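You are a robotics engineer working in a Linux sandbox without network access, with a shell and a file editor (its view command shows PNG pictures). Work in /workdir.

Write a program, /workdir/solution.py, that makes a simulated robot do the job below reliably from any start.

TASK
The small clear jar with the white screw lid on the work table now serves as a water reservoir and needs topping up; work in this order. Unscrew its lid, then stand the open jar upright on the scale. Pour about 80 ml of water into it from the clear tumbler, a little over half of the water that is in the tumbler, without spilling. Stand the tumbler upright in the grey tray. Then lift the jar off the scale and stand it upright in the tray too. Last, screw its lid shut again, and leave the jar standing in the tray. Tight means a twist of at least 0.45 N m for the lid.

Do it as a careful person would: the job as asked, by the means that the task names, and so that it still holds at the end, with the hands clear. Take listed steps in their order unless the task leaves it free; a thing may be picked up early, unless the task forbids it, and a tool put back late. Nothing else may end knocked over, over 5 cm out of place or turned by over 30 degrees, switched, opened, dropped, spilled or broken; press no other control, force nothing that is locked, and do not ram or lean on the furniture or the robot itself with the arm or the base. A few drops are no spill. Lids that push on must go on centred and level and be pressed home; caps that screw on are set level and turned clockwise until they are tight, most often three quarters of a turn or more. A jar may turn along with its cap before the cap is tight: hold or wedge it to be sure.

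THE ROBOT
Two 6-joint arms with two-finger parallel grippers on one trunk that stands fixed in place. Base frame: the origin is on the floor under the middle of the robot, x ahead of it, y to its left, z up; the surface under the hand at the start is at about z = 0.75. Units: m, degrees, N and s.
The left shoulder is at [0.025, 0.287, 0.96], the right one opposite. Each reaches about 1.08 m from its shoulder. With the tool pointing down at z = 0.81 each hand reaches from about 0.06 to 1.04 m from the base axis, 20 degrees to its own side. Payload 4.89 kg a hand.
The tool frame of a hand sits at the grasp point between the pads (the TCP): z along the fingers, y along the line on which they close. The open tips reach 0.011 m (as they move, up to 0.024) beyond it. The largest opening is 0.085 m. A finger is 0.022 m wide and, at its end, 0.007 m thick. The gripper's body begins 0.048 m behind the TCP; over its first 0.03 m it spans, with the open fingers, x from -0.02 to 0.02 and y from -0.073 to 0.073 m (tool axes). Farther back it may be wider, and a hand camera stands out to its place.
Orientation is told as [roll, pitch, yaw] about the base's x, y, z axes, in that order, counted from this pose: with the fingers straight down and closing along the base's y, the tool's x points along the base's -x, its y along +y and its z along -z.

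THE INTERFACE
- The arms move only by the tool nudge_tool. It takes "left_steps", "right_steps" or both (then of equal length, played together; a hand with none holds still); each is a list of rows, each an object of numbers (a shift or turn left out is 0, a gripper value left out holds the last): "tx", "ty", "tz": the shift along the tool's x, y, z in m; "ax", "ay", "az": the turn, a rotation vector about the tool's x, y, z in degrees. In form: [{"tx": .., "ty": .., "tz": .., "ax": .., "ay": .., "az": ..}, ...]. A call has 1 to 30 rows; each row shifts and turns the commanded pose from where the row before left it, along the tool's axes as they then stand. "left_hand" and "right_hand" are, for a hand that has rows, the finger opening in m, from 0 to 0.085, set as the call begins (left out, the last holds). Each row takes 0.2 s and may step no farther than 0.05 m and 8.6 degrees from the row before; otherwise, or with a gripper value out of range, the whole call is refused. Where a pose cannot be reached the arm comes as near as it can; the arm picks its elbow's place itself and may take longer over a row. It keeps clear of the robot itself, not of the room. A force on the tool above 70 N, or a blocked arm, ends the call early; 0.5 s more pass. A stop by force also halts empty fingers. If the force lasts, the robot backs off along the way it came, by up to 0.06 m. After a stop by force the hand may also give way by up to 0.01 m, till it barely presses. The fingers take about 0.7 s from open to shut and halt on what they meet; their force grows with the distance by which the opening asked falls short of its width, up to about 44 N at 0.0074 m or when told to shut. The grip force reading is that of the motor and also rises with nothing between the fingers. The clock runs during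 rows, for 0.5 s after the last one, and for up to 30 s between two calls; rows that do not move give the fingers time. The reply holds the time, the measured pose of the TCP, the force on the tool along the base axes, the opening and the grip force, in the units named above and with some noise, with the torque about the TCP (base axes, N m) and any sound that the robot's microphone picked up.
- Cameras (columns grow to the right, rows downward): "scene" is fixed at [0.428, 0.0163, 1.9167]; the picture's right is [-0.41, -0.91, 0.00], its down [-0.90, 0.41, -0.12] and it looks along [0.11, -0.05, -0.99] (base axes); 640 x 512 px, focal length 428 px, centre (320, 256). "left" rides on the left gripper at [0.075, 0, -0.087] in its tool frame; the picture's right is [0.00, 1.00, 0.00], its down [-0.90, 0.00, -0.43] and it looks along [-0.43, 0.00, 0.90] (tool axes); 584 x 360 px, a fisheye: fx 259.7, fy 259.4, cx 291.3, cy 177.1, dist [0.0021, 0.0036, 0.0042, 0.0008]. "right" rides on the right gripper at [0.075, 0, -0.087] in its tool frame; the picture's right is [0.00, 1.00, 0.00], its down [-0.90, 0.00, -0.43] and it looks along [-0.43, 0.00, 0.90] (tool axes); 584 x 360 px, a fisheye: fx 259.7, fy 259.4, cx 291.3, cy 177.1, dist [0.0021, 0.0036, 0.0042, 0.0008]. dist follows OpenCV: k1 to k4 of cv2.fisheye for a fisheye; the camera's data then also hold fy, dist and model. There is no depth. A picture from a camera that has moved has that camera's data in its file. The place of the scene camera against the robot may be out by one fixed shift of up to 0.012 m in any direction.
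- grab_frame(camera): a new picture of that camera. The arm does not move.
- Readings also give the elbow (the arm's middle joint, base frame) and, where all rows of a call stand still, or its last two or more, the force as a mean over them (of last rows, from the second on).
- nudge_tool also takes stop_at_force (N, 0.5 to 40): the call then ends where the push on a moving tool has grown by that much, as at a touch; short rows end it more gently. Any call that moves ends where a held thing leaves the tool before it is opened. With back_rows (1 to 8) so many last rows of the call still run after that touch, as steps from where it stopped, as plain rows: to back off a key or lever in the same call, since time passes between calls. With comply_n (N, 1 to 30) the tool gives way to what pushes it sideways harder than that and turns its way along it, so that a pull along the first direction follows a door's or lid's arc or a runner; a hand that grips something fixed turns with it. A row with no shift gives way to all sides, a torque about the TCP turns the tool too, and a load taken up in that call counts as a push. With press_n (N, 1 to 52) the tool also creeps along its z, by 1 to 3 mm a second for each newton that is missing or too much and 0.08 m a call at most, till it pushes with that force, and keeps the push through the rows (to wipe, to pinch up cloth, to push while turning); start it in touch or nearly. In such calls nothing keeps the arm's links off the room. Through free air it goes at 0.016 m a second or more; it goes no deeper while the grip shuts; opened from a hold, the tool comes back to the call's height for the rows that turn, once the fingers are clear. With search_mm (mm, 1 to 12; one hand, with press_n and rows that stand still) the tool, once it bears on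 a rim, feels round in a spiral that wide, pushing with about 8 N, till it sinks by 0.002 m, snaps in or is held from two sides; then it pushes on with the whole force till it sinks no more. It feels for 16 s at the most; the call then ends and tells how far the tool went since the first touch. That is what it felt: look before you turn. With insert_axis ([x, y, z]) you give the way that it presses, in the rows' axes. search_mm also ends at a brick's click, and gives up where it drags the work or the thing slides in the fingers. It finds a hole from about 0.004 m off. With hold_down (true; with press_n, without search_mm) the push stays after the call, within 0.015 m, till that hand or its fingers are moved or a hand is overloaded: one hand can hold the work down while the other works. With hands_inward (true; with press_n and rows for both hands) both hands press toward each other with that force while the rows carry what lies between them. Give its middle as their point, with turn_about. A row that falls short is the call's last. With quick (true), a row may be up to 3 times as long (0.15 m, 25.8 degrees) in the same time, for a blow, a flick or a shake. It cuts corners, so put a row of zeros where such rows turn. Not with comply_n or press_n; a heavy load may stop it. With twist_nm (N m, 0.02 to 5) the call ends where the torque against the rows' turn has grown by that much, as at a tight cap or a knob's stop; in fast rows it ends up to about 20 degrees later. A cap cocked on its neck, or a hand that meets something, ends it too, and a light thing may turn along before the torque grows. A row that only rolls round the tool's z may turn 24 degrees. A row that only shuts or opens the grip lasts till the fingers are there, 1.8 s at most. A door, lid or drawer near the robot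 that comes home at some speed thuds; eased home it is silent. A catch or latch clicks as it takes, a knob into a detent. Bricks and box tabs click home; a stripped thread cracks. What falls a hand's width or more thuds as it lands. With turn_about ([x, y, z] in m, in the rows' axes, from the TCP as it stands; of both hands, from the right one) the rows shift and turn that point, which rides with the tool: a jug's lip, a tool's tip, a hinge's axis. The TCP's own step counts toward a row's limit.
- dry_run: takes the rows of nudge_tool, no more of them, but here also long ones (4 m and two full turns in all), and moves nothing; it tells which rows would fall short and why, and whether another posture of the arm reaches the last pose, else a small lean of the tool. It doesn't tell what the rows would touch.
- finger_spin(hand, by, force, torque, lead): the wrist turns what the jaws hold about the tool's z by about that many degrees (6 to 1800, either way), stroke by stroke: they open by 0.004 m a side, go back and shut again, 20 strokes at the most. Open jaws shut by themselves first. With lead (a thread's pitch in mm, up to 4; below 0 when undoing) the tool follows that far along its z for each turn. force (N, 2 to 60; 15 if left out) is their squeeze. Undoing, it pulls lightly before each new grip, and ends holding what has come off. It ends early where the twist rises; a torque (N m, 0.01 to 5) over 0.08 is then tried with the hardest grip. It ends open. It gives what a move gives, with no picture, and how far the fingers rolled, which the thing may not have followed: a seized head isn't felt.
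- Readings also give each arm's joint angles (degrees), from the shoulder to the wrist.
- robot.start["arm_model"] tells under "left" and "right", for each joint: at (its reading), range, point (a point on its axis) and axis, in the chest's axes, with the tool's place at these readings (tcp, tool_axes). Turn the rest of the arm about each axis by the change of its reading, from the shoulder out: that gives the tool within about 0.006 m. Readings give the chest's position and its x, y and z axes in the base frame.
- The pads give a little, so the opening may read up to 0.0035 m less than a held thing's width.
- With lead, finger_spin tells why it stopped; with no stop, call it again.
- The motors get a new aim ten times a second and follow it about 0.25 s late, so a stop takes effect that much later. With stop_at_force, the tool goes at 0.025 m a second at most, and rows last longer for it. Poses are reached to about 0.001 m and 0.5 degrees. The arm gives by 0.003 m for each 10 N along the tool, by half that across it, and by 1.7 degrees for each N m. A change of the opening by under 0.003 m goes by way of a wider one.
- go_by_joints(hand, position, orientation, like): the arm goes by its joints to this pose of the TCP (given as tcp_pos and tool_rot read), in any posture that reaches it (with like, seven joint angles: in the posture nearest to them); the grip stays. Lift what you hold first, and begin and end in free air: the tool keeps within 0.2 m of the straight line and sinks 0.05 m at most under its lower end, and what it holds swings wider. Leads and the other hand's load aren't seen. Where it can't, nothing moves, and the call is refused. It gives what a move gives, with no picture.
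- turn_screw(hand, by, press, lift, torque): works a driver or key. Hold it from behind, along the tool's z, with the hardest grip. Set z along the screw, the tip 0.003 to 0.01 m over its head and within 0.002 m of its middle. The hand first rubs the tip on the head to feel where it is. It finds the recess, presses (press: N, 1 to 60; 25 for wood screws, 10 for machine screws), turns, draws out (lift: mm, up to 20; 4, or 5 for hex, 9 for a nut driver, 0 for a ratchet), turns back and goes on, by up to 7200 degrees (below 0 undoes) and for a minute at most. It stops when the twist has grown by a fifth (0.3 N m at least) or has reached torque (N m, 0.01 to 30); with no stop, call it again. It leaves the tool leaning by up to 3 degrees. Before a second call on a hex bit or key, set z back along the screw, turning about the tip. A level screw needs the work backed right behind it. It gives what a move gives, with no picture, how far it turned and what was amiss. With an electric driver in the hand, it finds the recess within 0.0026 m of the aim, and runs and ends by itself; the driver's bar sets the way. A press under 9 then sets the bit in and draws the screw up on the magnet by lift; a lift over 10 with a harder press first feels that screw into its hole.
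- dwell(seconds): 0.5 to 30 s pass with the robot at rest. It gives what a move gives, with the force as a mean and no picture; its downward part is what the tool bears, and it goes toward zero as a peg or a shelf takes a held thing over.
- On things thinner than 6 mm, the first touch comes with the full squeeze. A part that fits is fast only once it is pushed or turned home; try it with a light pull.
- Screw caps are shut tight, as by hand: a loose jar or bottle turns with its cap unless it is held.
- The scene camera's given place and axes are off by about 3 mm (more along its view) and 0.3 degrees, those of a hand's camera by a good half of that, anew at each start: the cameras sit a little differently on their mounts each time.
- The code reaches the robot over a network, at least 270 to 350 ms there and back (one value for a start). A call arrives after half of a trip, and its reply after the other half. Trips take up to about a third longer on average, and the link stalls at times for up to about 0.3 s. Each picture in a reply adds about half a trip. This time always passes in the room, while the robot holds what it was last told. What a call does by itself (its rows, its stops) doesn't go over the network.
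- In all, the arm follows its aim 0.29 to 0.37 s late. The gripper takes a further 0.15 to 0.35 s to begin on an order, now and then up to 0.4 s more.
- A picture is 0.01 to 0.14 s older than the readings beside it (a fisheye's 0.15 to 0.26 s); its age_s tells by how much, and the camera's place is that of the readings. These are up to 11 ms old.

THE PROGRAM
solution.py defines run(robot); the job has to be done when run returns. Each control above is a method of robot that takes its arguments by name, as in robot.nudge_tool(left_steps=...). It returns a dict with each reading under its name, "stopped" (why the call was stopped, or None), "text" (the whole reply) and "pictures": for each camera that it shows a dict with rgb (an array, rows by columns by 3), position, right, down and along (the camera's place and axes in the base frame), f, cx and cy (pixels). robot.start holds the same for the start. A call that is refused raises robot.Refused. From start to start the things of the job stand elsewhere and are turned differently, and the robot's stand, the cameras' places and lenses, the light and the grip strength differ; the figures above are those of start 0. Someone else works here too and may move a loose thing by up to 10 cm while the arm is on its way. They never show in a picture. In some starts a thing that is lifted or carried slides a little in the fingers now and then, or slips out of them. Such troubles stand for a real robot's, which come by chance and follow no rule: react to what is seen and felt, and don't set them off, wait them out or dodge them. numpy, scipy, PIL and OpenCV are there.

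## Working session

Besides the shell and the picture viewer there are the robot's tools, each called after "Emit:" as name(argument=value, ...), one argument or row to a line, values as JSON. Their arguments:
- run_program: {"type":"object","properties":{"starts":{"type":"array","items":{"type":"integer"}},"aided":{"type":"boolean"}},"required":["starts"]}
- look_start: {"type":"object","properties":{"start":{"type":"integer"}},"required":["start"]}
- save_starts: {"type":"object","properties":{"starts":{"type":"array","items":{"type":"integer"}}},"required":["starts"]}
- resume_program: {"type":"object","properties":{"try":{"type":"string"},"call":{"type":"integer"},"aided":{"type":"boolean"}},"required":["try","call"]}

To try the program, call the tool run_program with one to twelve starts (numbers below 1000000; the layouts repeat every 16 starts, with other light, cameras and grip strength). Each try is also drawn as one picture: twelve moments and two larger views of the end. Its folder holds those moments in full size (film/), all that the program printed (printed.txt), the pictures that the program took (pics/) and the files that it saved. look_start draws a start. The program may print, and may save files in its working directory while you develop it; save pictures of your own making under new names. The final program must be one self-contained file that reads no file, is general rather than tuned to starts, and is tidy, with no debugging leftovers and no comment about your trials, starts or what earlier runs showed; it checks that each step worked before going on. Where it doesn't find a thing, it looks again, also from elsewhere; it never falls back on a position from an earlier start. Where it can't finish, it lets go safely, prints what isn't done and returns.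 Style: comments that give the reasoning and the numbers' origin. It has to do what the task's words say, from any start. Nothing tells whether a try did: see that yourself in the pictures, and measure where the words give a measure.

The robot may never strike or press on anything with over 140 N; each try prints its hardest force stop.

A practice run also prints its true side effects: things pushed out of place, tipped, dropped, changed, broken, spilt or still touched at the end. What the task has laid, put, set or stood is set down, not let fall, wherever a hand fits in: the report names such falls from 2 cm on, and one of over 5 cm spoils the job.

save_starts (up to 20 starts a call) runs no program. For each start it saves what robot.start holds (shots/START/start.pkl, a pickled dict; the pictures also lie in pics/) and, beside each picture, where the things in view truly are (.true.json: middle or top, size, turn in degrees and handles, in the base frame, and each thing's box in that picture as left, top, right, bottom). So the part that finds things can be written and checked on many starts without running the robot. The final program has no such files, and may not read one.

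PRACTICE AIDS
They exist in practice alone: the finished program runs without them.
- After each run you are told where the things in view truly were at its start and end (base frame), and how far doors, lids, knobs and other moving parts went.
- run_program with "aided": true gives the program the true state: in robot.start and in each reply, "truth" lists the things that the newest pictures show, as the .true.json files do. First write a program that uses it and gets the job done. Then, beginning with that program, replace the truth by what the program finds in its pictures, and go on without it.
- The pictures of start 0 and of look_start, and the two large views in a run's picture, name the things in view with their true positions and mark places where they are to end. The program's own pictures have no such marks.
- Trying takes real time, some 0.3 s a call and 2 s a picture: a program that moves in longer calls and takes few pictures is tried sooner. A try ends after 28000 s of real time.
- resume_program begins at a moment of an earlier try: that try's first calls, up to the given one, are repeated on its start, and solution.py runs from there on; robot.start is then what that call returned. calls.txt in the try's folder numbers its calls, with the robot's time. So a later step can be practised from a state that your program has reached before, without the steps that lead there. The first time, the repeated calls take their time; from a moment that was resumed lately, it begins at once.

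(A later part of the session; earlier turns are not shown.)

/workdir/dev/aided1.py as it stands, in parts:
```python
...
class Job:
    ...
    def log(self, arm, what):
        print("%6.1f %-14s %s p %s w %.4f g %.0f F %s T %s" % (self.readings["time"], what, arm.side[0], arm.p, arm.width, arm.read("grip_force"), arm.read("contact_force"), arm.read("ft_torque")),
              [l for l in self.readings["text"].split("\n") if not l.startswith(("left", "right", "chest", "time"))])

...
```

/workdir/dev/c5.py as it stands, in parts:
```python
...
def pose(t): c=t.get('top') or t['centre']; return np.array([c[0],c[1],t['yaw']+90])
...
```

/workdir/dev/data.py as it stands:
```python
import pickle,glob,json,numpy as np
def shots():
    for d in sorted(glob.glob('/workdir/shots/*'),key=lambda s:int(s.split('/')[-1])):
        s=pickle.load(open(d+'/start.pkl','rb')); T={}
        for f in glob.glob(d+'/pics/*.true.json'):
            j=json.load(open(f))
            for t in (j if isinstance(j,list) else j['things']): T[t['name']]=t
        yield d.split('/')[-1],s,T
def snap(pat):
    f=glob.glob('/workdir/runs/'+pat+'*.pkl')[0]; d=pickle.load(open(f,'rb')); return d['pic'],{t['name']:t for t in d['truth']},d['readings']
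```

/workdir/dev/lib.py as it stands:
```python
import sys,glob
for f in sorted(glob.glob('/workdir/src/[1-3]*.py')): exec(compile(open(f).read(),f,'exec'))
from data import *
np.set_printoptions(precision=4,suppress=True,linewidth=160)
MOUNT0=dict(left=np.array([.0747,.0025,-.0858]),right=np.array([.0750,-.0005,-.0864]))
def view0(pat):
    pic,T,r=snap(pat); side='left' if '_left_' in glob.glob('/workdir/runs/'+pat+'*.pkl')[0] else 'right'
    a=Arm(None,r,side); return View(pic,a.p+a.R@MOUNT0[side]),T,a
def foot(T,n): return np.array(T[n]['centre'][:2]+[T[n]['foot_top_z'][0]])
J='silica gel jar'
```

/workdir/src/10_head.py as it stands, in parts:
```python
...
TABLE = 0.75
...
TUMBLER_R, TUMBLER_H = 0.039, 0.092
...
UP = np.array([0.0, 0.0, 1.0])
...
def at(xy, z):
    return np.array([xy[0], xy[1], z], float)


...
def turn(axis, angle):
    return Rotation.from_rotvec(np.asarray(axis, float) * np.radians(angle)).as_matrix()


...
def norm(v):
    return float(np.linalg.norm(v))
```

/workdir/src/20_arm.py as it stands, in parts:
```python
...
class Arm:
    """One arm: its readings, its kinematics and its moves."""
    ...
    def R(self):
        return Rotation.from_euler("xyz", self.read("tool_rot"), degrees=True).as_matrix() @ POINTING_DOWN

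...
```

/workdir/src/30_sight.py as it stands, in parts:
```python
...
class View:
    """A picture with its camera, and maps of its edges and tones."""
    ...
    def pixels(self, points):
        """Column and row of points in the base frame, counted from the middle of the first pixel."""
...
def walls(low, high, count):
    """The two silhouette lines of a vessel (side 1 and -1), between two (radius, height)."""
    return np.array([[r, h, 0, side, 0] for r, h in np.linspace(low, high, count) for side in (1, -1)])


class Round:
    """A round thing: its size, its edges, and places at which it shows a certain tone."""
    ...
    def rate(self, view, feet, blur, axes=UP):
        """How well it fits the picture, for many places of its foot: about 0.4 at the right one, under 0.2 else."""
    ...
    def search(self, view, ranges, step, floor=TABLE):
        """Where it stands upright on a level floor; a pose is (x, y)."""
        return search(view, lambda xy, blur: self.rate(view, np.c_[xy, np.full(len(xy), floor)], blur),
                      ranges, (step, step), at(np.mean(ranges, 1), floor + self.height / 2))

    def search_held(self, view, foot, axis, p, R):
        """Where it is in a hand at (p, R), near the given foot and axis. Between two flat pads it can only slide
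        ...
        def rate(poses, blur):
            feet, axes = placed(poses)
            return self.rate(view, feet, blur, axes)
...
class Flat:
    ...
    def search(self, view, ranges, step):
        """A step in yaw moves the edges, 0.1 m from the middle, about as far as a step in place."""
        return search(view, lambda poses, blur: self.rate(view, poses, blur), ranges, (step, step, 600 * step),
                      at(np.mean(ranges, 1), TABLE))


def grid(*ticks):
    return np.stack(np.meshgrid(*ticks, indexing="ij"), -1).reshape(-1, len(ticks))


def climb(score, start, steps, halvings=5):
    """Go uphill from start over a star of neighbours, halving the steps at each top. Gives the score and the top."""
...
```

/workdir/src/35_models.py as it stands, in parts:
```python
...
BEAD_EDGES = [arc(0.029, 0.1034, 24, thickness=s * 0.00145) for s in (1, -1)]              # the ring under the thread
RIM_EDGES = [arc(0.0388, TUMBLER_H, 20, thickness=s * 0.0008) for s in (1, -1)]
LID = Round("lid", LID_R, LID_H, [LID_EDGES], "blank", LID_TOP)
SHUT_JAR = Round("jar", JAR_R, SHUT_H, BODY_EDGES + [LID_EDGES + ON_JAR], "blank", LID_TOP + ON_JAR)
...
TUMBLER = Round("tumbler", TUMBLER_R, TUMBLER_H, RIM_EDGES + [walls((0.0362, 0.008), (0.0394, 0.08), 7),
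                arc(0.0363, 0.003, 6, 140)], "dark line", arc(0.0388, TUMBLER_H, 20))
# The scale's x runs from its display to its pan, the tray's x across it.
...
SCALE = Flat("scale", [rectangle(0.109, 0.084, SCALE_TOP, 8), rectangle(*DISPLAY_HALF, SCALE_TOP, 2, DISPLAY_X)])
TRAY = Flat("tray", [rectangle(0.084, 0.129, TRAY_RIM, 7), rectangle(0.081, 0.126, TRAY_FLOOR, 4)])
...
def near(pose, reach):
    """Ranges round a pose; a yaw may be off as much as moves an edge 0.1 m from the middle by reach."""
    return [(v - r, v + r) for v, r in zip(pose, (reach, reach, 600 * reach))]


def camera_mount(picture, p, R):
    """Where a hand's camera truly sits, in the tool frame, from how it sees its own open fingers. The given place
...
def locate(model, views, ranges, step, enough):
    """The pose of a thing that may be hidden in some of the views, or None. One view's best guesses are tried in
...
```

View /workdir/dev/a.png

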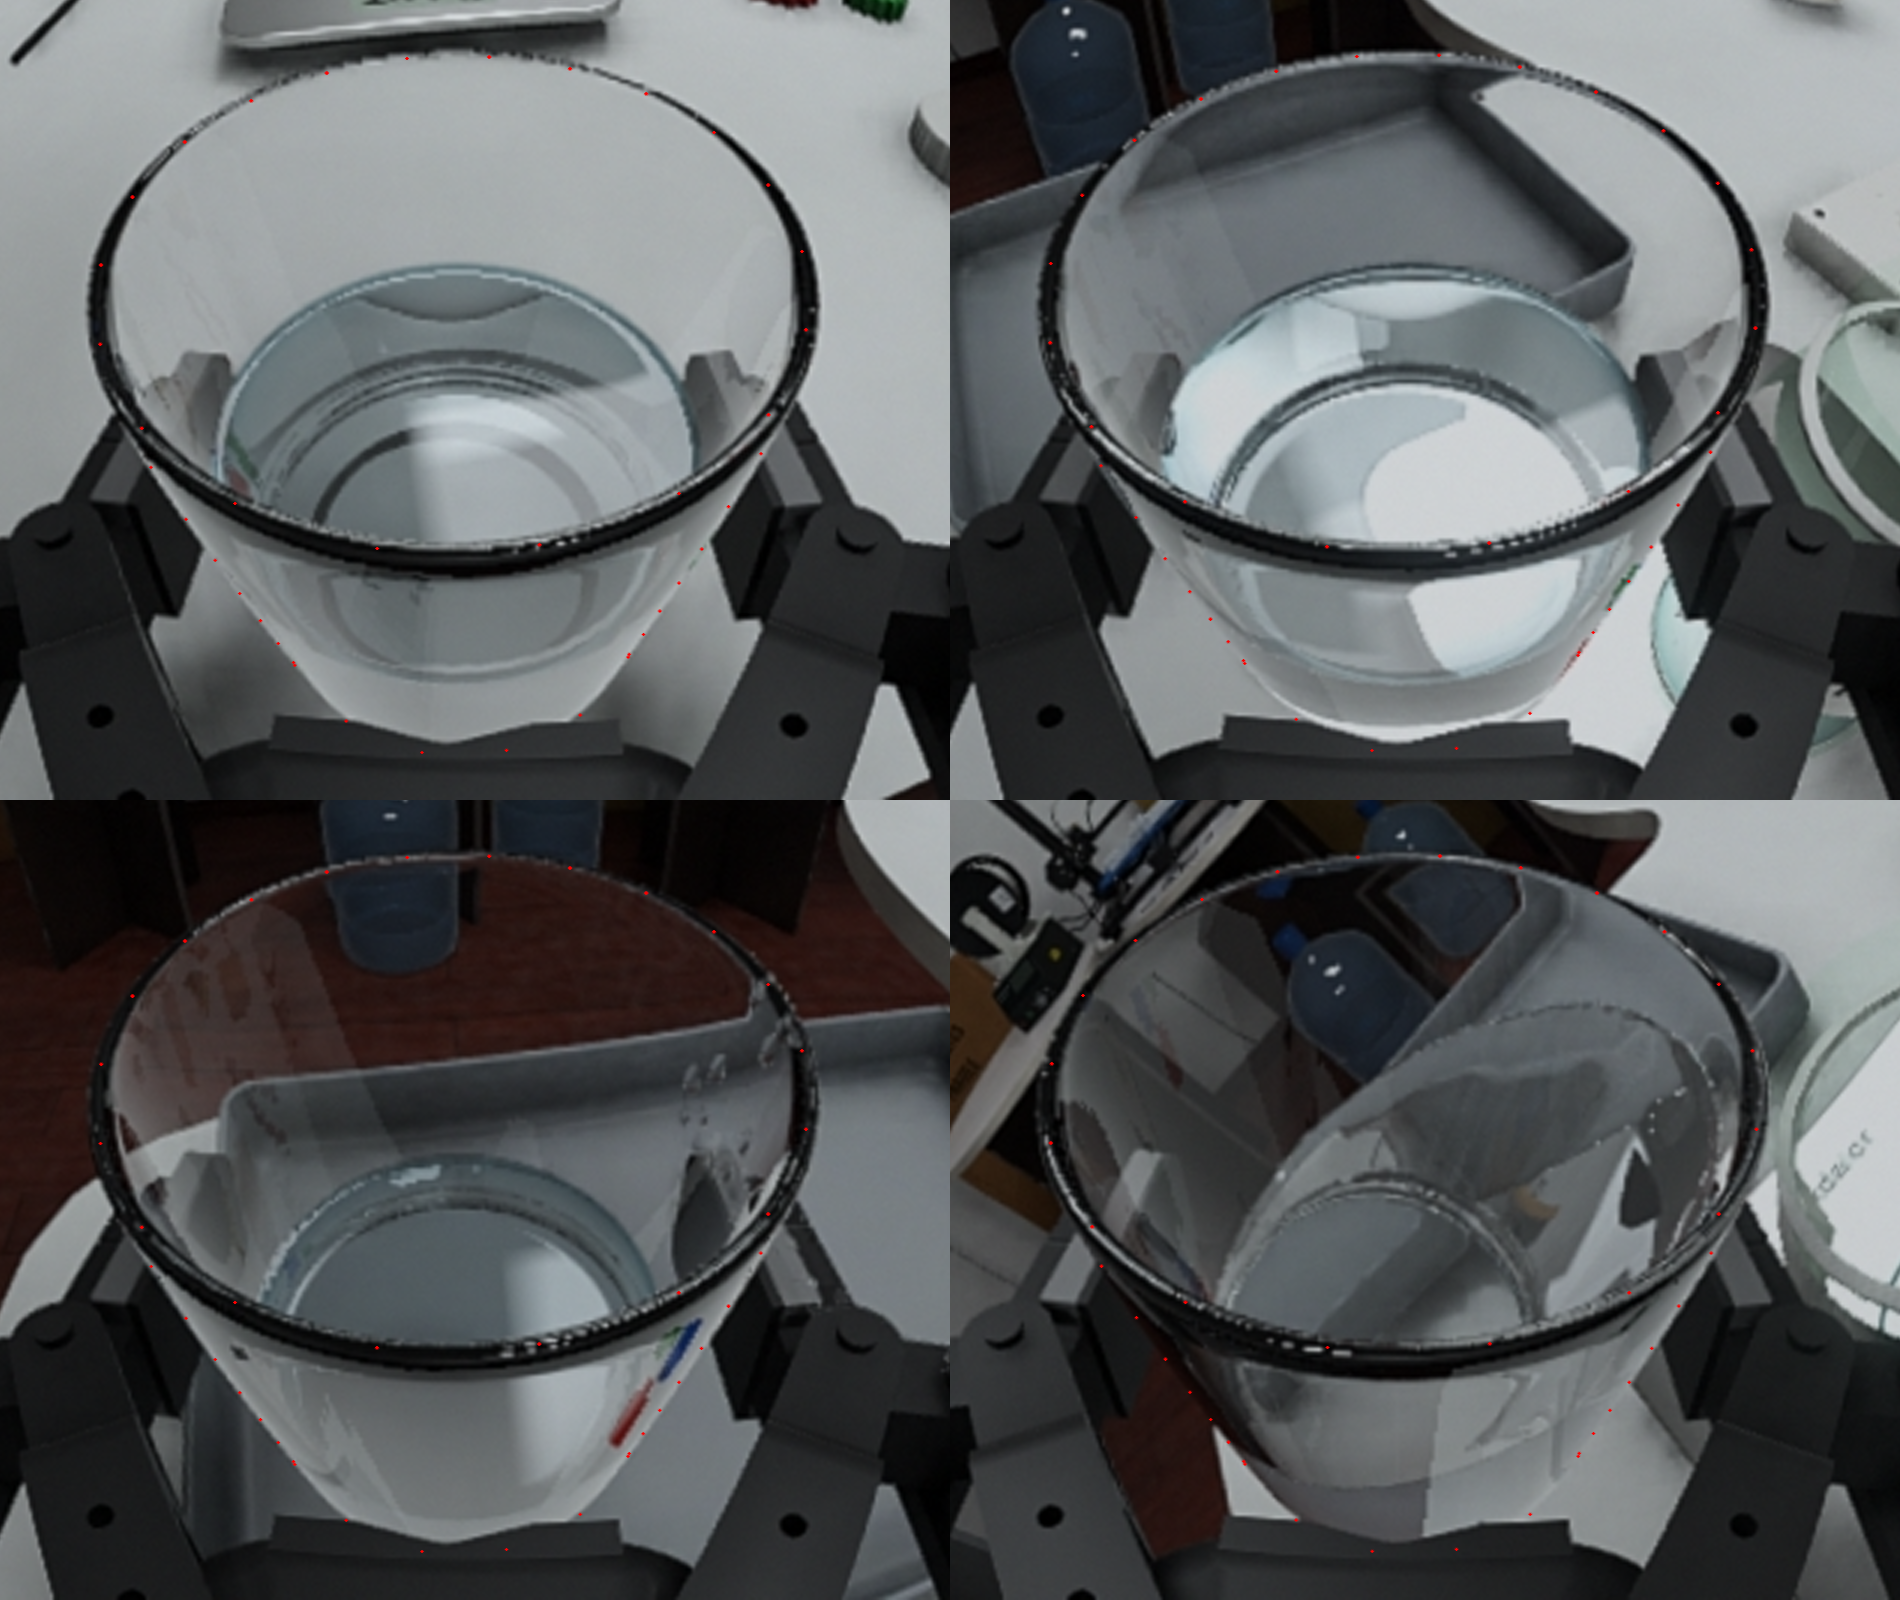

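```bash
cd /workdir/dev; cat > d5.py <<'E'
from lib import *
D=[]
for pat in ['006*/29_','006*/30_','006*/63_','006*/32_','006*/50_','008*/01_','008*/09_','006*/28_','006*/27_','006*/26_']:
    v,T,a=view0(pat)
    if pat=='006*/29_': ftl=(np.array([.385,.0843,.75])-a.p)@a.R; axl=UP@a.R
    ft,ax=(a.p+a.R@ftl,a.R@axl) if pat[5:7] not in('26','27','28') else (np.array([.385,.0843,.75]),UP)
    D.append((v,ft,ax,a))
def sc(q):
    return np.array([np.mean([Round('',0,0,[arc(r,h,40,thickness=t)]).rate(v,ft[None],.8,ax)[0] for v,ft,ax,a in D]) for r,h,t in q])
for t0 in(-.001,.001):
    G=grid(np.arange(.0375,.0401,.0005),np.arange(.089,.0931,.0005),np.arange(0.0005,.0021,.0003)*np.sign(t0)); S=sc(G)
    print(G[np.argsort(-S)[:4]],np.sort(S)[::-1][:4], climb(sc,G[S.argmax()],np.array([.0003]*3),3))
E
python d5.py
```

```text
[[ 0.0385  0.091  -0.0014]
 [ 0.0395  0.0915 -0.0005]
 [ 0.039   0.0915 -0.0008]
 [ 0.038   0.091  -0.0017]] [0.4077 0.4055 0.4033 0.4032] (0.4112489356017578, array([ 0.0391,  0.0912, -0.0008]))
[[0.04   0.0925 0.0008]
 [0.04   0.092  0.0005]
 [0.0395 0.0925 0.0005]
 [0.04   0.0925 0.0005]] [0.4028 0.4019 0.3998 0.3954] (0.411758966200383, array([0.0403, 0.0921, 0.0006]))
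```

```bash
cd /workdir/dev; cat >> d5.py <<'E'
def sc2(q):
    return np.array([np.mean([Round('',0,0,[arc(r,h,40,thickness=s*t) for s in(1,-1)]).rate(v,ft[None],.8,ax)[0] for v,ft,ax,a in D]) for r,h,t in q])
G=grid(np.arange(.0375,.0401,.0005),np.arange(.089,.0931,.0005),np.arange(0.0007,.0016,.0002)); S=sc2(G)
b=climb(sc2,G[S.argmax()],np.array([.0003]*3),3); print(b)
r,h,t=b[1]
for name,E in dict(tube=[arc(r,h,20,thickness=s*t) for s in(1,-1)],outer=[arc(.0391,.0912,40,thickness=-.0008)],both=[arc(.0391,.0912,24,thickness=-.0008),arc(.0403,.0921,16,thickness=.0006)]).items():
  for tone in (None,'dark line'):
    M=Round("tumbler", TUMBLER_R, TUMBLER_H, E + [walls((0.0362, 0.008), (0.0394, 0.08), 7), arc(0.0363, 0.003, 6, 140)], tone, arc(r,h,20))
    print(name,tone)
    for v,f,ax,a in D[:7]:
        d=a.R@[0.007,0,-0.005]; W=turn(a.R[:,1],7)
        s,ft,x=M.search_held(v,a.p+W@(f-a.p)+d,W@ax,a.p,a.R)
        print('   %.2f'%s,np.round((ft+x*.092-f-ax*.092)@a.R*1000,1)[::2],'%.1f'%np.degrees(np.cross(ax,x)@a.R[:,1]),end='')
    print()
E
python d5.py
```

```text
[[ 0.0385  0.091  -0.0014]
 [ 0.0395  0.0915 -0.0005]
 [ 0.039   0.0915 -0.0008]
 [ 0.038   0.091  -0.0017]] [0.4077 0.4055 0.4033 0.4032] (0.4112489356017578, array([ 0.0391,  0.0912, -0.0008]))
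[[0.04   0.0925 0.0008]
 [0.04   0.092  0.0005]
 [0.0395 0.0925 0.0005]
 [0.04   0.0925 0.0005]] [0.4028 0.4019 0.3998 0.3954] (0.411758966200383, array([0.0403, 0.0921, 0.0006]))
(0.382128615307906, array([0.0391, 0.0913, 0.0008]))
tube None
   0.37 [0.2 0.5] 2.4   0.40 [-0.3  0.4] 1.1   0.33 [-0.7  1.1] 2.0   0.38 [-0.1  0.2] 0.6   0.37 [-0.3 -0.8] 1.1   0.43 [-0.7 -0.2] 0.5   0.38 [-0.9 -0.4] 2.5
tube dark line
   0.37 [0.1 0.6] 2.4   0.34 [0.2 0.1] 1.7   0.26 [0.4 0.4] 2.2   0.32 [-0.2  0.2] 0.7   0.36 [-0.2 -0.8] 1.2   0.36 [-0.9  0.4] 1.7   0.37 [-0.9 -0.5] 2.5
outer None
   0.44 [0.1 0. ] 0.0   0.41 [-0.5 -0.2] 1.7   0.41 [ 0.2 -0.2] -0.0   0.42 [-0.2 -0.3] 1.0   0.34 [0.5 0.2] -0.1   0.43 [-0.6 -0.1] 0.7   0.38 [-2.5  0.7] 2.2
outer dark line
   0.39 [ 0.4 -0.3] 0.2   0.34 [-0.4 -0.2] 1.9   0.30 [ 0.1 -0.1] -0.1   0.33 [-0.3  1.5] 0.9   0.33 [0.6 0.1] 0.0   0.39 [-0.6 -0. ] 0.9   0.31 [-1.8  0.3] 2.5
both None
   0.45 [-0.1 -0.1] 0.2   0.42 [-0.5  0. ] 1.6   0.37 [-0.9  0.3] -0.4   0.41 [-0.3 -0.3] 1.2   0.36 [-1.6 -0.2] 0.9   0.45 [-0.5 -0.4] 0.5   0.38 [-3.   2.9] 3.2
both dark line
   0.37 [-0.   0.1] 2.0   0.36 [-0.4 -0. ] 1.7   0.29 [-1.   0.4] -0.5   0.33 [-0.3  1.7] 0.9   0.33 [-2.1  2.2] 4.0   0.40 [-0.9 -0.7] 1.7   0.33 [-1.  -0.8] 2.2
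```

```bash
cd /workdir; sed -i 's/RIM_EDGES = \[arc(0.0388, TUMBLER_H, 20, thickness=s \* 0.0008)/RIM_EDGES = [arc(0.039, 0.0914, 20, thickness=s * 0.0008)/; s/"dark line", arc(0.0388, TUMBLER_H, 20))/"dark line", arc(0.039, 0.0914, 20))/; /LOG.append/d' src/35_models.py; cd dev; cat > e4.py <<'E'
from lib import *
import time
W=dict(jar=(SHUT_JAR,J,[(.32,.8),(-.55,.38)],.005),tum=(TUMBLER,'tumbler',[(.32,.8),(-.55,.38)],.005),scale=(SCALE,'kitchen scale',[(.5,.95),(-.25,.3),(-180,180)],.012),tray=(TRAY,'print tray',[(.6,1.08),(-.25,.35),(-90,90)],.012))
A={}
for n,s,T in shots():
    if int(n)%2!=int(sys.argv[1]): continue
    V=[View(s['pictures']['scene'])]
    for side in('left','right'):
        a=Arm(None,s,side); V.append(View(s['pictures'][side],a.p+a.R@camera_mount(s['pictures'][side],a.p,a.R)))
    out=n.rjust(2)
    for k,(m,name,rg,st) in W.items():
        t=time.time(); sc,pose=locate(m,V,rg,st,.6 if k in('jar','tum') else .75); 
        if name in T: c=np.array((T[name].get('top') or T[name]['centre'])[:2]); y=T[name]['yaw']+90
        else:
            p=[T[q] for q in T if 'pan' in q]
            if not p: out+=' | ?'; continue
            c=np.array(p[0]['top'][:2])-[.018,0]; y=0
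        f=[m.search(v,near(pose,.01),.004)[0][0] for v in V]
        out+=' | %.2f (%s) e%4.0f %s %.1fs'%(sc,' '.join('%2.0f'%(100*x) for x in f),norm(pose[:2]-c)*1000,'' if len(pose)<3 else '%5.1f'%((pose[2]-y+90)%(180 if k=='tray' else 360)-90),time.time()-t)
    print(out,flush=True)
E
export OMP_NUM_THREADS=1; python e4.py 0 > o0.txt & python e4.py 1 > o1.txt; wait; cat o0.txt o1.txt | sort -n
```

```text
 0 | 0.68 (28 26 39) e   1  6.6s | 0.65 (34 16 31) e   2  6.3s | 1.02 (41 45 57) e   3   0.3 2.5s | 1.02 (51 51 35) e   2  -0.4 1.9s
 1 | 0.70 (26  0 44) e   1  2.2s | 0.70 (32 28 38) e   2  2.2s | 0.99 (35 53 46) e   2  -0.2 2.9s | 0.89 (51 38 28) e  13  -0.4 1.9s
 2 | 0.58 (32 25 26) e   1  5.9s | 0.79 (39 34 40) e   0  2.0s | 1.03 (52 46 52) e   2   0.1 2.4s | 1.01 (46 55 34) e   8   0.2 1.8s
 3 | 0.76 (40 30 36) e   1  1.8s | 0.82 (42 40 39) e   2  2.0s | 0.86 (44 31 42) e   2   0.3 2.8s | 0.97 (42 55 22) e   4   0.4 1.8s
 4 | 0.66 (35 31 30) e   1  6.1s | 0.82 (39 43 36) e   2  2.1s | 0.97 (47 35 50) e   2   0.1 2.6s | 1.02 (54 47 24) e   5   0.8 1.9s
 5 | 0.62 (31 21 31) e   1  4.8s | 0.80 (36 43 36) e   3  1.6s | 1.00 (51 49 43) e   1   0.4 2.3s | 0.92 (43 49 26) e   4   0.4 1.8s
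 6 | 0.64 ( 6 27 38) e   2  5.8s | 0.78 (37 41 37) e   2  1.8s | 0.94 (52 42 42) e   7  -0.0 2.7s | 1.17 (60 56 26) e   5   0.5 2.1s
 7 | 0.75 (34 29 41) e   2  1.6s | 0.65 (37 20 28) e   0  5.2s | 0.98 (44 39 54) e   2  -0.0 2.6s | 0.93 (29 53 40) e   6   0.2 2.1s
 8 | 0.86 (44 36 42) e   2  2.1s | 0.77 (41 36 32) e   1  1.9s | 0.88 (39 33 50) e   3   0.4 2.5s | 0.96 (31 50 21) e   1   1.0 2.3s
 9 | 0.73 (34 32 38) e   1  2.1s | 0.81 (37 39 43) e   2  1.7s | 0.99 (47 52 47) e   1   0.2 2.7s | 0.88 (52 36 25) e  14   0.3 1.8s
10 | 0.75 (41 31 33) e   2  1.8s | 0.70 (33 35 36) e   3  1.6s | 0.84 (48 36 36) e   7   0.1 9.2s | 1.02 (50 52 17) e   2  -0.4 2.0s
11 | 0.69 (38 25 31) e   1  5.8s | 0.75 (40 35 21) e   1  1.6s | 0.93 (47 33 46) e   3   0.4 2.5s | 1.02 (48 54 23) e   4   0.4 1.8s
12 | 0.68 (29 39  0) e   5  6.5s | 0.44 (29 15  3) e   8  5.5s | 1.11 (43 53 58) e   1  -0.3 2.2s | 1.02 (48 55 39) e   5   0.3 1.9s
13 | 0.80 (41 39 36) e   2  1.9s | 0.82 (40 42 39) e   2  1.8s | 0.83 (42 40 42) e   4  -0.7 7.1s | 0.84 (46 38 24) e   6   0.9 5.9s
14 | 0.66 (19 27 39) e   2  5.1s | 0.64 (35 27 29) e   2  5.2s | 0.97 (47 49 42) e   1   0.1 2.4s | 0.99 (51 49 26) e   2  -1.0 2.0s
15 | 0.74 (36 38 34) e   3  1.9s | 0.74 (33 33 42) e   2  1.7s | 0.89 (41 48 38) e   1   0.1 2.3s | 1.03 (50 53 22) e   3   0.9 1.8s
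16 | 0.68 (26 31 37) e   1  5.3s | 0.71 (38 14 33) e   2  1.6s | 1.04 (46 45 58) e   3  -0.2 2.5s | 1.02 (51 52 27) e   4   0.4 1.7s
17 | 0.80 (35 38 42) e   0  1.8s | 0.80 (27 41 40) e   1  2.2s | 0.96 (51 43 45) e   1   0.4 2.5s | 1.02 (49 53 26) e   4   0.3 2.0s
18 | 0.75 (41 34  0) e   1  1.7s | 0.86 (45 41 38) e   1  1.5s | 1.05 (49 35 56) e   2   0.3 2.2s | 1.06 (50 56 48) e   0   0.3 2.0s
19 | 0.67 (30 37  0) e   1  5.6s | 0.57 (31 26 20) e   1  5.5s | 1.02 (37 49 53) e   2   0.1 2.3s | 0.88 (35 46 42) e   1   0.4 1.9s
20 | 0.76 (34 32 42) e   2  2.0s | 0.81 (40 39 41) e   2  1.9s | 1.01 (51 51 42) e   2  -0.0 2.4s | 1.05 (57 48 22) e   6  -0.1 1.8s
21 | 0.70 (39 31 28) e   2  1.5s | 0.74 (34 37 37) e   2  1.6s | 0.73 (35 30 38) e   1   0.4 7.6s | 1.02 (48 54 25) e   3   0.2 1.8s
22 | 0.86 (38 28 48) e   1  1.5s | 0.80 (40 40 39) e   1  1.4s | 1.05 (49 38 56) e   2  -0.0 2.7s | 1.03 (51 52 34) e   1   0.0 1.9s
23 | 0.76 (30 28 45) e   2  1.8s | 0.63 (33 25 30) e   4  5.9s | 0.90 (46 36 44) e   3   0.7 2.6s | 1.00 (45 54 24) e   2   0.2 1.9s
24 | 0.78 (36 39 39) e   2  1.6s | 0.75 (37 38 36) e   1  1.7s | 1.05 (54 50 47) e   3   0.3 3.2s | 0.98 (47 51 25) e   5   0.8 1.6s
25 | 0.76 (40 32 35) e   1  1.8s | 0.82 (41 12 42) e   1  1.9s | 1.05 (40 52 52) e   2   0.2 2.8s | 0.90 (56 34 29) e   5   0.1 1.9s
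26 | 0.78 (44 30 34) e   6  2.1s | 0.65 (30 32 33) e   2  7.2s | 0.85 (47 37 39) e   1  -0.2 2.5s | 1.02 (53 49 17) e   2  -0.4 2.3s
27 | 0.56 (24  0 32) e   1  6.7s | 0.72 (39 33 18) e   2  2.4s | 1.04 (45 56 48) e   1  -0.0 3.1s | 1.03 (48 55 26) e   4   0.3 2.3s
28 | 0.63 (26 29 34) e   1  5.6s | 0.66 (18 34 32) e   1  6.4s | 1.05 (53 52 46) e   2   0.3 2.3s | 1.04 (53 51 27) e   2   0.2 1.8s
29 | 0.78 (39 32 39) e   1  2.6s | 0.73 (35 35 38) e   2  1.9s | 0.84 (39 30 45) e   2  -0.0 8.9s | 0.99 (49 51 19) e   2   0.5 2.4s
30 | 0.68 (30 25 38) e   3  5.2s | 0.76 (33 39 37) e   1  1.8s | 0.99 (51 42 48) e   3   0.4 2.4s | 1.01 (39 54 26) e   1   0.3 1.7s
31 | 0.80 (33 33 47) e   1  1.7s | 0.80 (37 40 40) e   1  1.9s | 1.00 (49 34 51) e   3   0.7 2.5s | 0.95 (40 55 28) e   4  -0.1 1.9s
```

```bash
cd /workdir/dev; cat > e5.py <<'E'
from lib import *
_,T0,_=snap('006*/01_')
tr=np.r_[T0['print tray']['top'][:2],T0['print tray']['yaw']+90]; tr[2]=(tr[2]+90)%180-90; print(tr)
for pat in ['08','19','22','26','30','31','63','64','66','67','69','70']:
    v,T,a=view0('006*/'+pat+'_')
    F=TRAY.search(v,near(tr+[.008,-.006,2],.02),.003); S=SCALE.search(v,near([.715,.055,2],.02),.003)
    print(pat,a.side,'tray %.2f'%F[0][0],np.round((F[0][1]-tr)*[1000,1000,1],1),[round(f[0],2) for f in F if norm(f[1][:2]-F[0][1][:2])>.004][:1],' scale %.2f'%S[0][0],np.round((S[0][1]-[.71,.06,0])*[1000,1000,1],1))
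# lid from right cam
for pat in ['03','04','05','06','07','11','12','13','15','21','22']:
    v,T,a=view0('010*/'+pat+'_'); l=Arm(None,a.readings,'left'); f=foot(T,'lid')
    F=search(v,lambda P,b: LID.rate(v,P,b),[(x-.006,x+.006) for x in f],(.001,)*3,f)
    L2=Round('',0,0,[LID_EDGES]); G=search(v,lambda P,b: L2.rate(v,P,b),[(x-.006,x+.006) for x in f],(.001,)*3,f)
    s,ft,ax=OPEN_JAR.search_held(v,foot(T,J),UP,a.p,a.R)
    print(pat,'lid %.2f'%F[0][0],np.round((F[0][1]-f)*1000,1),'%.2f'%G[0][0],np.round((G[0][1]-f)*1000,1),np.round((G[0][1]-l.p)*1000,1),'jar %.2f'%s,np.round((ft+.11*ax-a.p)*1000,1),'rel',np.round((G[0][1]-ft-.11*ax)*1000,1))
E
python e5.py; cat > e6.py <<'E'
from lib import *
# false positives: search where the thing is not
for n,s,T in list(shots())[:32:3]:
    V=[View(s['pictures'][c]) for c in('scene','left','right')]
    j=T[J]['centre'];u=T['tumbler']['centre']
    print(n,'%.2f %.2f %.2f %.2f %.2f %.2f'%(locate(SHUT_JAR,V,[(.32,.8),(j[1]+.06,j[1]+.5)],.005,9)[0],locate(TUMBLER,V,[(.32,.8),(u[1]-.5,u[1]-.06)],.005,9)[0],locate(OPEN_JAR,V,[(.32,.8),(j[1]+.06,j[1]+.5)],.005,9)[0],locate(LID,V,[(.32,.8),(-.5,.3)],.005,9)[0],locate(TRAY,V,[(.5,.8),(-.25,.35),(-90,90)],.012,9)[0],locate(SCALE,V,[(.85,1.05),(-.25,.35),(-90,90)],.012,9)[0]),flush=True)
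E
python e6.py
```

```text
[0.937 0.137 4.   ]
08 left tray 0.04 [ -9.3 -19.  -11.2] [0.03]  scale 0.15 [-1.3 -6.8  1.5]
19 left tray 0.15 [-17.4 -28.3  23.2] [0.11]  scale 0.20 [23.5  0.6  5. ]
22 right tray 0.34 [5.9 3.3 2.7] [0.33]  scale 0.13 [15.   0.1 -1.6]
26 left tray 0.25 [ -7.7 -17.6 -13.7] [0.24]  scale 0.39 [-7.1  1.3  0.6]
30 left tray 0.31 [15.8  2.2 -0.3] [0.3]  scale 0.11 [7.1 0.4 1.2]
31 right tray 0.26 [ 9.4 -0.6 -2. ] [0.2]  scale 0.44 [ 0.   0.2 -0.3]
63 left tray 0.31 [0.4 1.  0.2] [0.23]  scale 0.04 [  0.8 -23.4  17.3]
64 left tray 0.44 [-0.1  1.7  0.4] [0.31]  scale 0.08 [  0.  -20.1  -1. ]
66 right tray 0.30 [ 9.8 -1.2 -2.7] [0.29]  scale 0.14 [17.4 -9.8 15. ]
67 right tray 0.17 [-0.4  1.3  1. ] [0.13]  scale 0.00 [-15. -25. -10.]
69 left tray 0.16 [-3.6 -1.  -1.8] [0.14]  scale 0.37 [1.1 1.7 0.5]
70 left tray 0.18 [ 1.7 20.6  1.2] [0.16]  scale 0.36 [1.1 1.7 0.5]
03 lid 0.05 [ 5.8 -2.9 -0.2] 0.15 [ 5.9 -3.   0.1] [  5.3  -3.  -22.7] jar 0.37 [ 7.  -0.8 30.3] rel [ 6.2 -3.9 36.3]
04 lid 0.18 [ 6.1 -2.9 -2.3] 0.27 [ 5.8 -2.8 -2.2] [  5.3  -2.8 -24.5] jar 0.23 [-14.3   1.1  13.2] rel [29.3 -3.6 24.2]
05 lid 0.15 [ 6.3 -2.2 -3. ] 0.24 [ 5.2 -2.3 -2.3] [  4.2  -2.1 -24.6] jar 0.20 [17.8 -1.7 16.3] rel [-7.3  1.6 21.1]
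06 lid 0.20 [ 5.8 -2.4 -2.9] 0.32 [ 5.7 -2.4 -2.2] [  5.1  -2.9 -24.2] jar 0.20 [-16.9   1.3  27. ] rel [26.9 -5.4 10.5]
07 lid 0.41 [ 0.5  0.2 -0.3] 0.48 [ 0.4  0.3 -0.3] [  2.4   1.7 -31.2] jar 0.25 [ 6.5 -0.7 31.2] rel [ 0.2  0.3 -0.8]
11 lid 0.07 [-10.5  -1.5   2.7] 0.29 [ 3.5 -1.3  0.2] [  3.9  -1.2 -24.3] jar 0.40 [ 6.9 -0.6 30.6] rel [ 3.9 -1.2 34.2]
12 lid 0.08 [ 5.6 -2.3 -2.7] 0.27 [-2.2  1.3  0.8] [ -2.3   1.  -23.8] jar 0.21 [ 6.9 -0.8 30.7] rel [-2.8  1.4 -0.2]
13 lid 0.12 [ 5.  -2.  -2.4] 0.24 [ 5.2 -2.1 -2.5] [  5.3  -2.4 -26.1] jar 0.20 [-15.9   1.2  25.2] rel [27.4 -4.   2. ]
15 lid 0.13 [ 2.5 -0.7 -0.8] 0.28 [ 2.5 -0.7 -0.8] [  4.6  -3.2 -23. ] jar 0.22 [ 8.  -0.7 32. ] rel [ 2.3 -0.7 -3.3]
21 lid 0.21 [ 4.1  1.4 -2.3] 0.29 [-1.1  0.1  0. ] [  0.3  -4.4 -25.7] jar 0.23 [15.3 -2.  22.9] rel [-8.5  1.   6.4]
22 lid 0.49 [0.9 0.4 0. ] 0.50 [0.9 0.4 0. ] [  2.6  -5.3 -95.3] jar 0.22 [15.  -1.8 23.4] rel [-6.9  1.1  5.2]
0 0.25 0.26 0.58 0.54 0.72 0.75
3 0.26 0.23 0.50 0.56 0.56 0.65
6 0.31 0.30 0.55 0.44 0.79 0.78
9 0.26 0.22 0.56 0.51 0.78 0.72
12 0.25 0.27 0.57 0.33 0.68 0.68
15 0.30 0.22 0.65 0.57 0.67 0.68
18 0.32 0.24 0.63 0.43 0.71 0.77
21 0.25 0.26 0.48 0.49 0.60 0.71
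24 0.40 0.24 0.63 0.52 0.74 0.72
27 0.32 0.49 0.31 0.46 0.78 0.69
30 0.26 0.23 0.48 0.42 0.63 0.67
```

```bash
cd /workdir/dev; cat > e7.py <<'E'
from lib import *
for n,s,T in list(shots())[:32:2]:
    V=[View(s['pictures'][c]) for c in('scene','left','right')]
    a=locate(TRAY,V,[(.5,.8),(-.25,.35),(-90,90)],.012,9)
    t=T['print tray']; tp=np.r_[t['top'][:2],t['yaw']+90]
    out=[]
    for pose in (tp,a[1]):
        pts=grid(np.linspace(-.05,.05,4),np.linspace(-.1,.1,6),[0.])@turn(UP,pose[2]).T+at(pose,TABLE+.01)
        for v in V:
            im=np.log(v.picture['rgb']+30.); g=im.mean(2); ref=np.median(im[g>np.percentile(g,90)-.3],0)
            u,w=v.pixels(pts); x=cv2.remap(np.float32(im-ref),np.float32(u)[None],np.float32(w)[None],cv2.INTER_LINEAR)[0]
            out.append('%5.2f %5.2f'%tuple(np.percentile(x.mean(1),[30,70])))
    print(n,round(a[0],2),np.round(a[1],2),' | '.join(out),flush=True)
E
python e7.py
```

```text
0 0.72 [  0.73   0.06 -88.87] -0.48 -0.43 | -0.39 -0.36 | -0.48 -0.43 | -0.16  0.16 |  0.10  0.11 | -0.92 -0.86
2 0.75 [ 0.72  0.02 90.3 ] -0.50 -0.46 | -0.41 -0.36 | -0.59 -0.45 | -0.01  0.30 |  0.12  0.12 | -0.97 -0.94
4 0.71 [ 0.73  0.02 92.1 ] -0.52 -0.43 | -0.37 -0.34 | -1.30 -0.49 | -0.07  0.06 |  0.06  0.06 | -0.87 -0.77
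6 0.79 [  0.72   0.07 -89.85] -0.50 -0.46 | -0.36 -0.32 | -1.17 -0.39 | -0.44 -0.18 |  0.10  0.10 | -0.91 -0.86
8 0.6 [ 0.73  0.12 91.8 ] -0.44 -0.40 | -0.39 -0.36 | -1.29 -0.66 | -0.53 -0.33 |  0.09  0.09 | -0.91 -0.83
10 0.66 [ 0.77  0.02 89.85] -0.45 -0.43 | -0.41 -0.37 | -1.39 -0.48 | -0.33 -0.11 |  0.08  0.08 | -0.86 -0.64
12 0.68 [ 0.71  0.07 88.2 ] -0.53 -0.49 | -0.48 -0.42 | -0.51 -0.49 | -0.25 -0.06 |  0.17  0.17 | -0.93 -0.92
14 0.8 [ 0.72  0.12 89.93] -0.50 -0.46 | -0.41 -0.37 | -1.28 -0.45 | -0.15  0.12 |  0.12  0.12 | -0.95 -0.91
16 0.84 [ 0.71  0.06 89.4 ] -0.45 -0.42 | -0.41 -0.37 | -0.62 -0.43 | -0.33 -0.19 |  0.09  0.09 | -0.89 -0.86
18 0.71 [  0.72   0.02 -89.92] -0.53 -0.49 | -0.41 -0.37 | -0.56 -0.51 | -0.56 -0.35 |  0.07  0.07 | -0.97 -0.93
20 0.71 [ 0.71  0.02 89.93] -0.53 -0.49 | -0.37 -0.33 | -1.33 -0.49 | -0.11  0.01 |  0.18  0.19 | -0.85 -0.71
22 0.65 [ 0.72  0.06 90.6 ] -0.54 -0.52 | -0.49 -0.44 | -0.54 -0.50 | -0.11  0.07 |  0.07  0.07 | -0.92 -0.88
24 0.74 [  0.72   0.11 -93.67] -0.45 -0.41 | -0.42 -0.37 | -1.32 -0.66 |  0.13  0.26 |  0.16  0.17 | -0.90 -0.78
26 0.64 [ 0.77  0.02 91.95] -0.43 -0.41 | -0.36 -0.34 | -1.32 -0.50 | -0.34 -0.08 |  0.05  0.06 | -0.84 -0.66
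28 0.63 [  0.72   0.07 -89.92] -0.54 -0.49 | -0.52 -0.49 | -0.75 -0.58 |  0.10  0.22 | -0.05  0.16 | -0.93 -0.88
30 0.63 [ 0.73  0.12 93.83] -0.48 -0.44 | -0.42 -0.38 | -1.09 -0.50 |  0.07  0.13 |  0.14  0.15 | -0.95 -0.85
```

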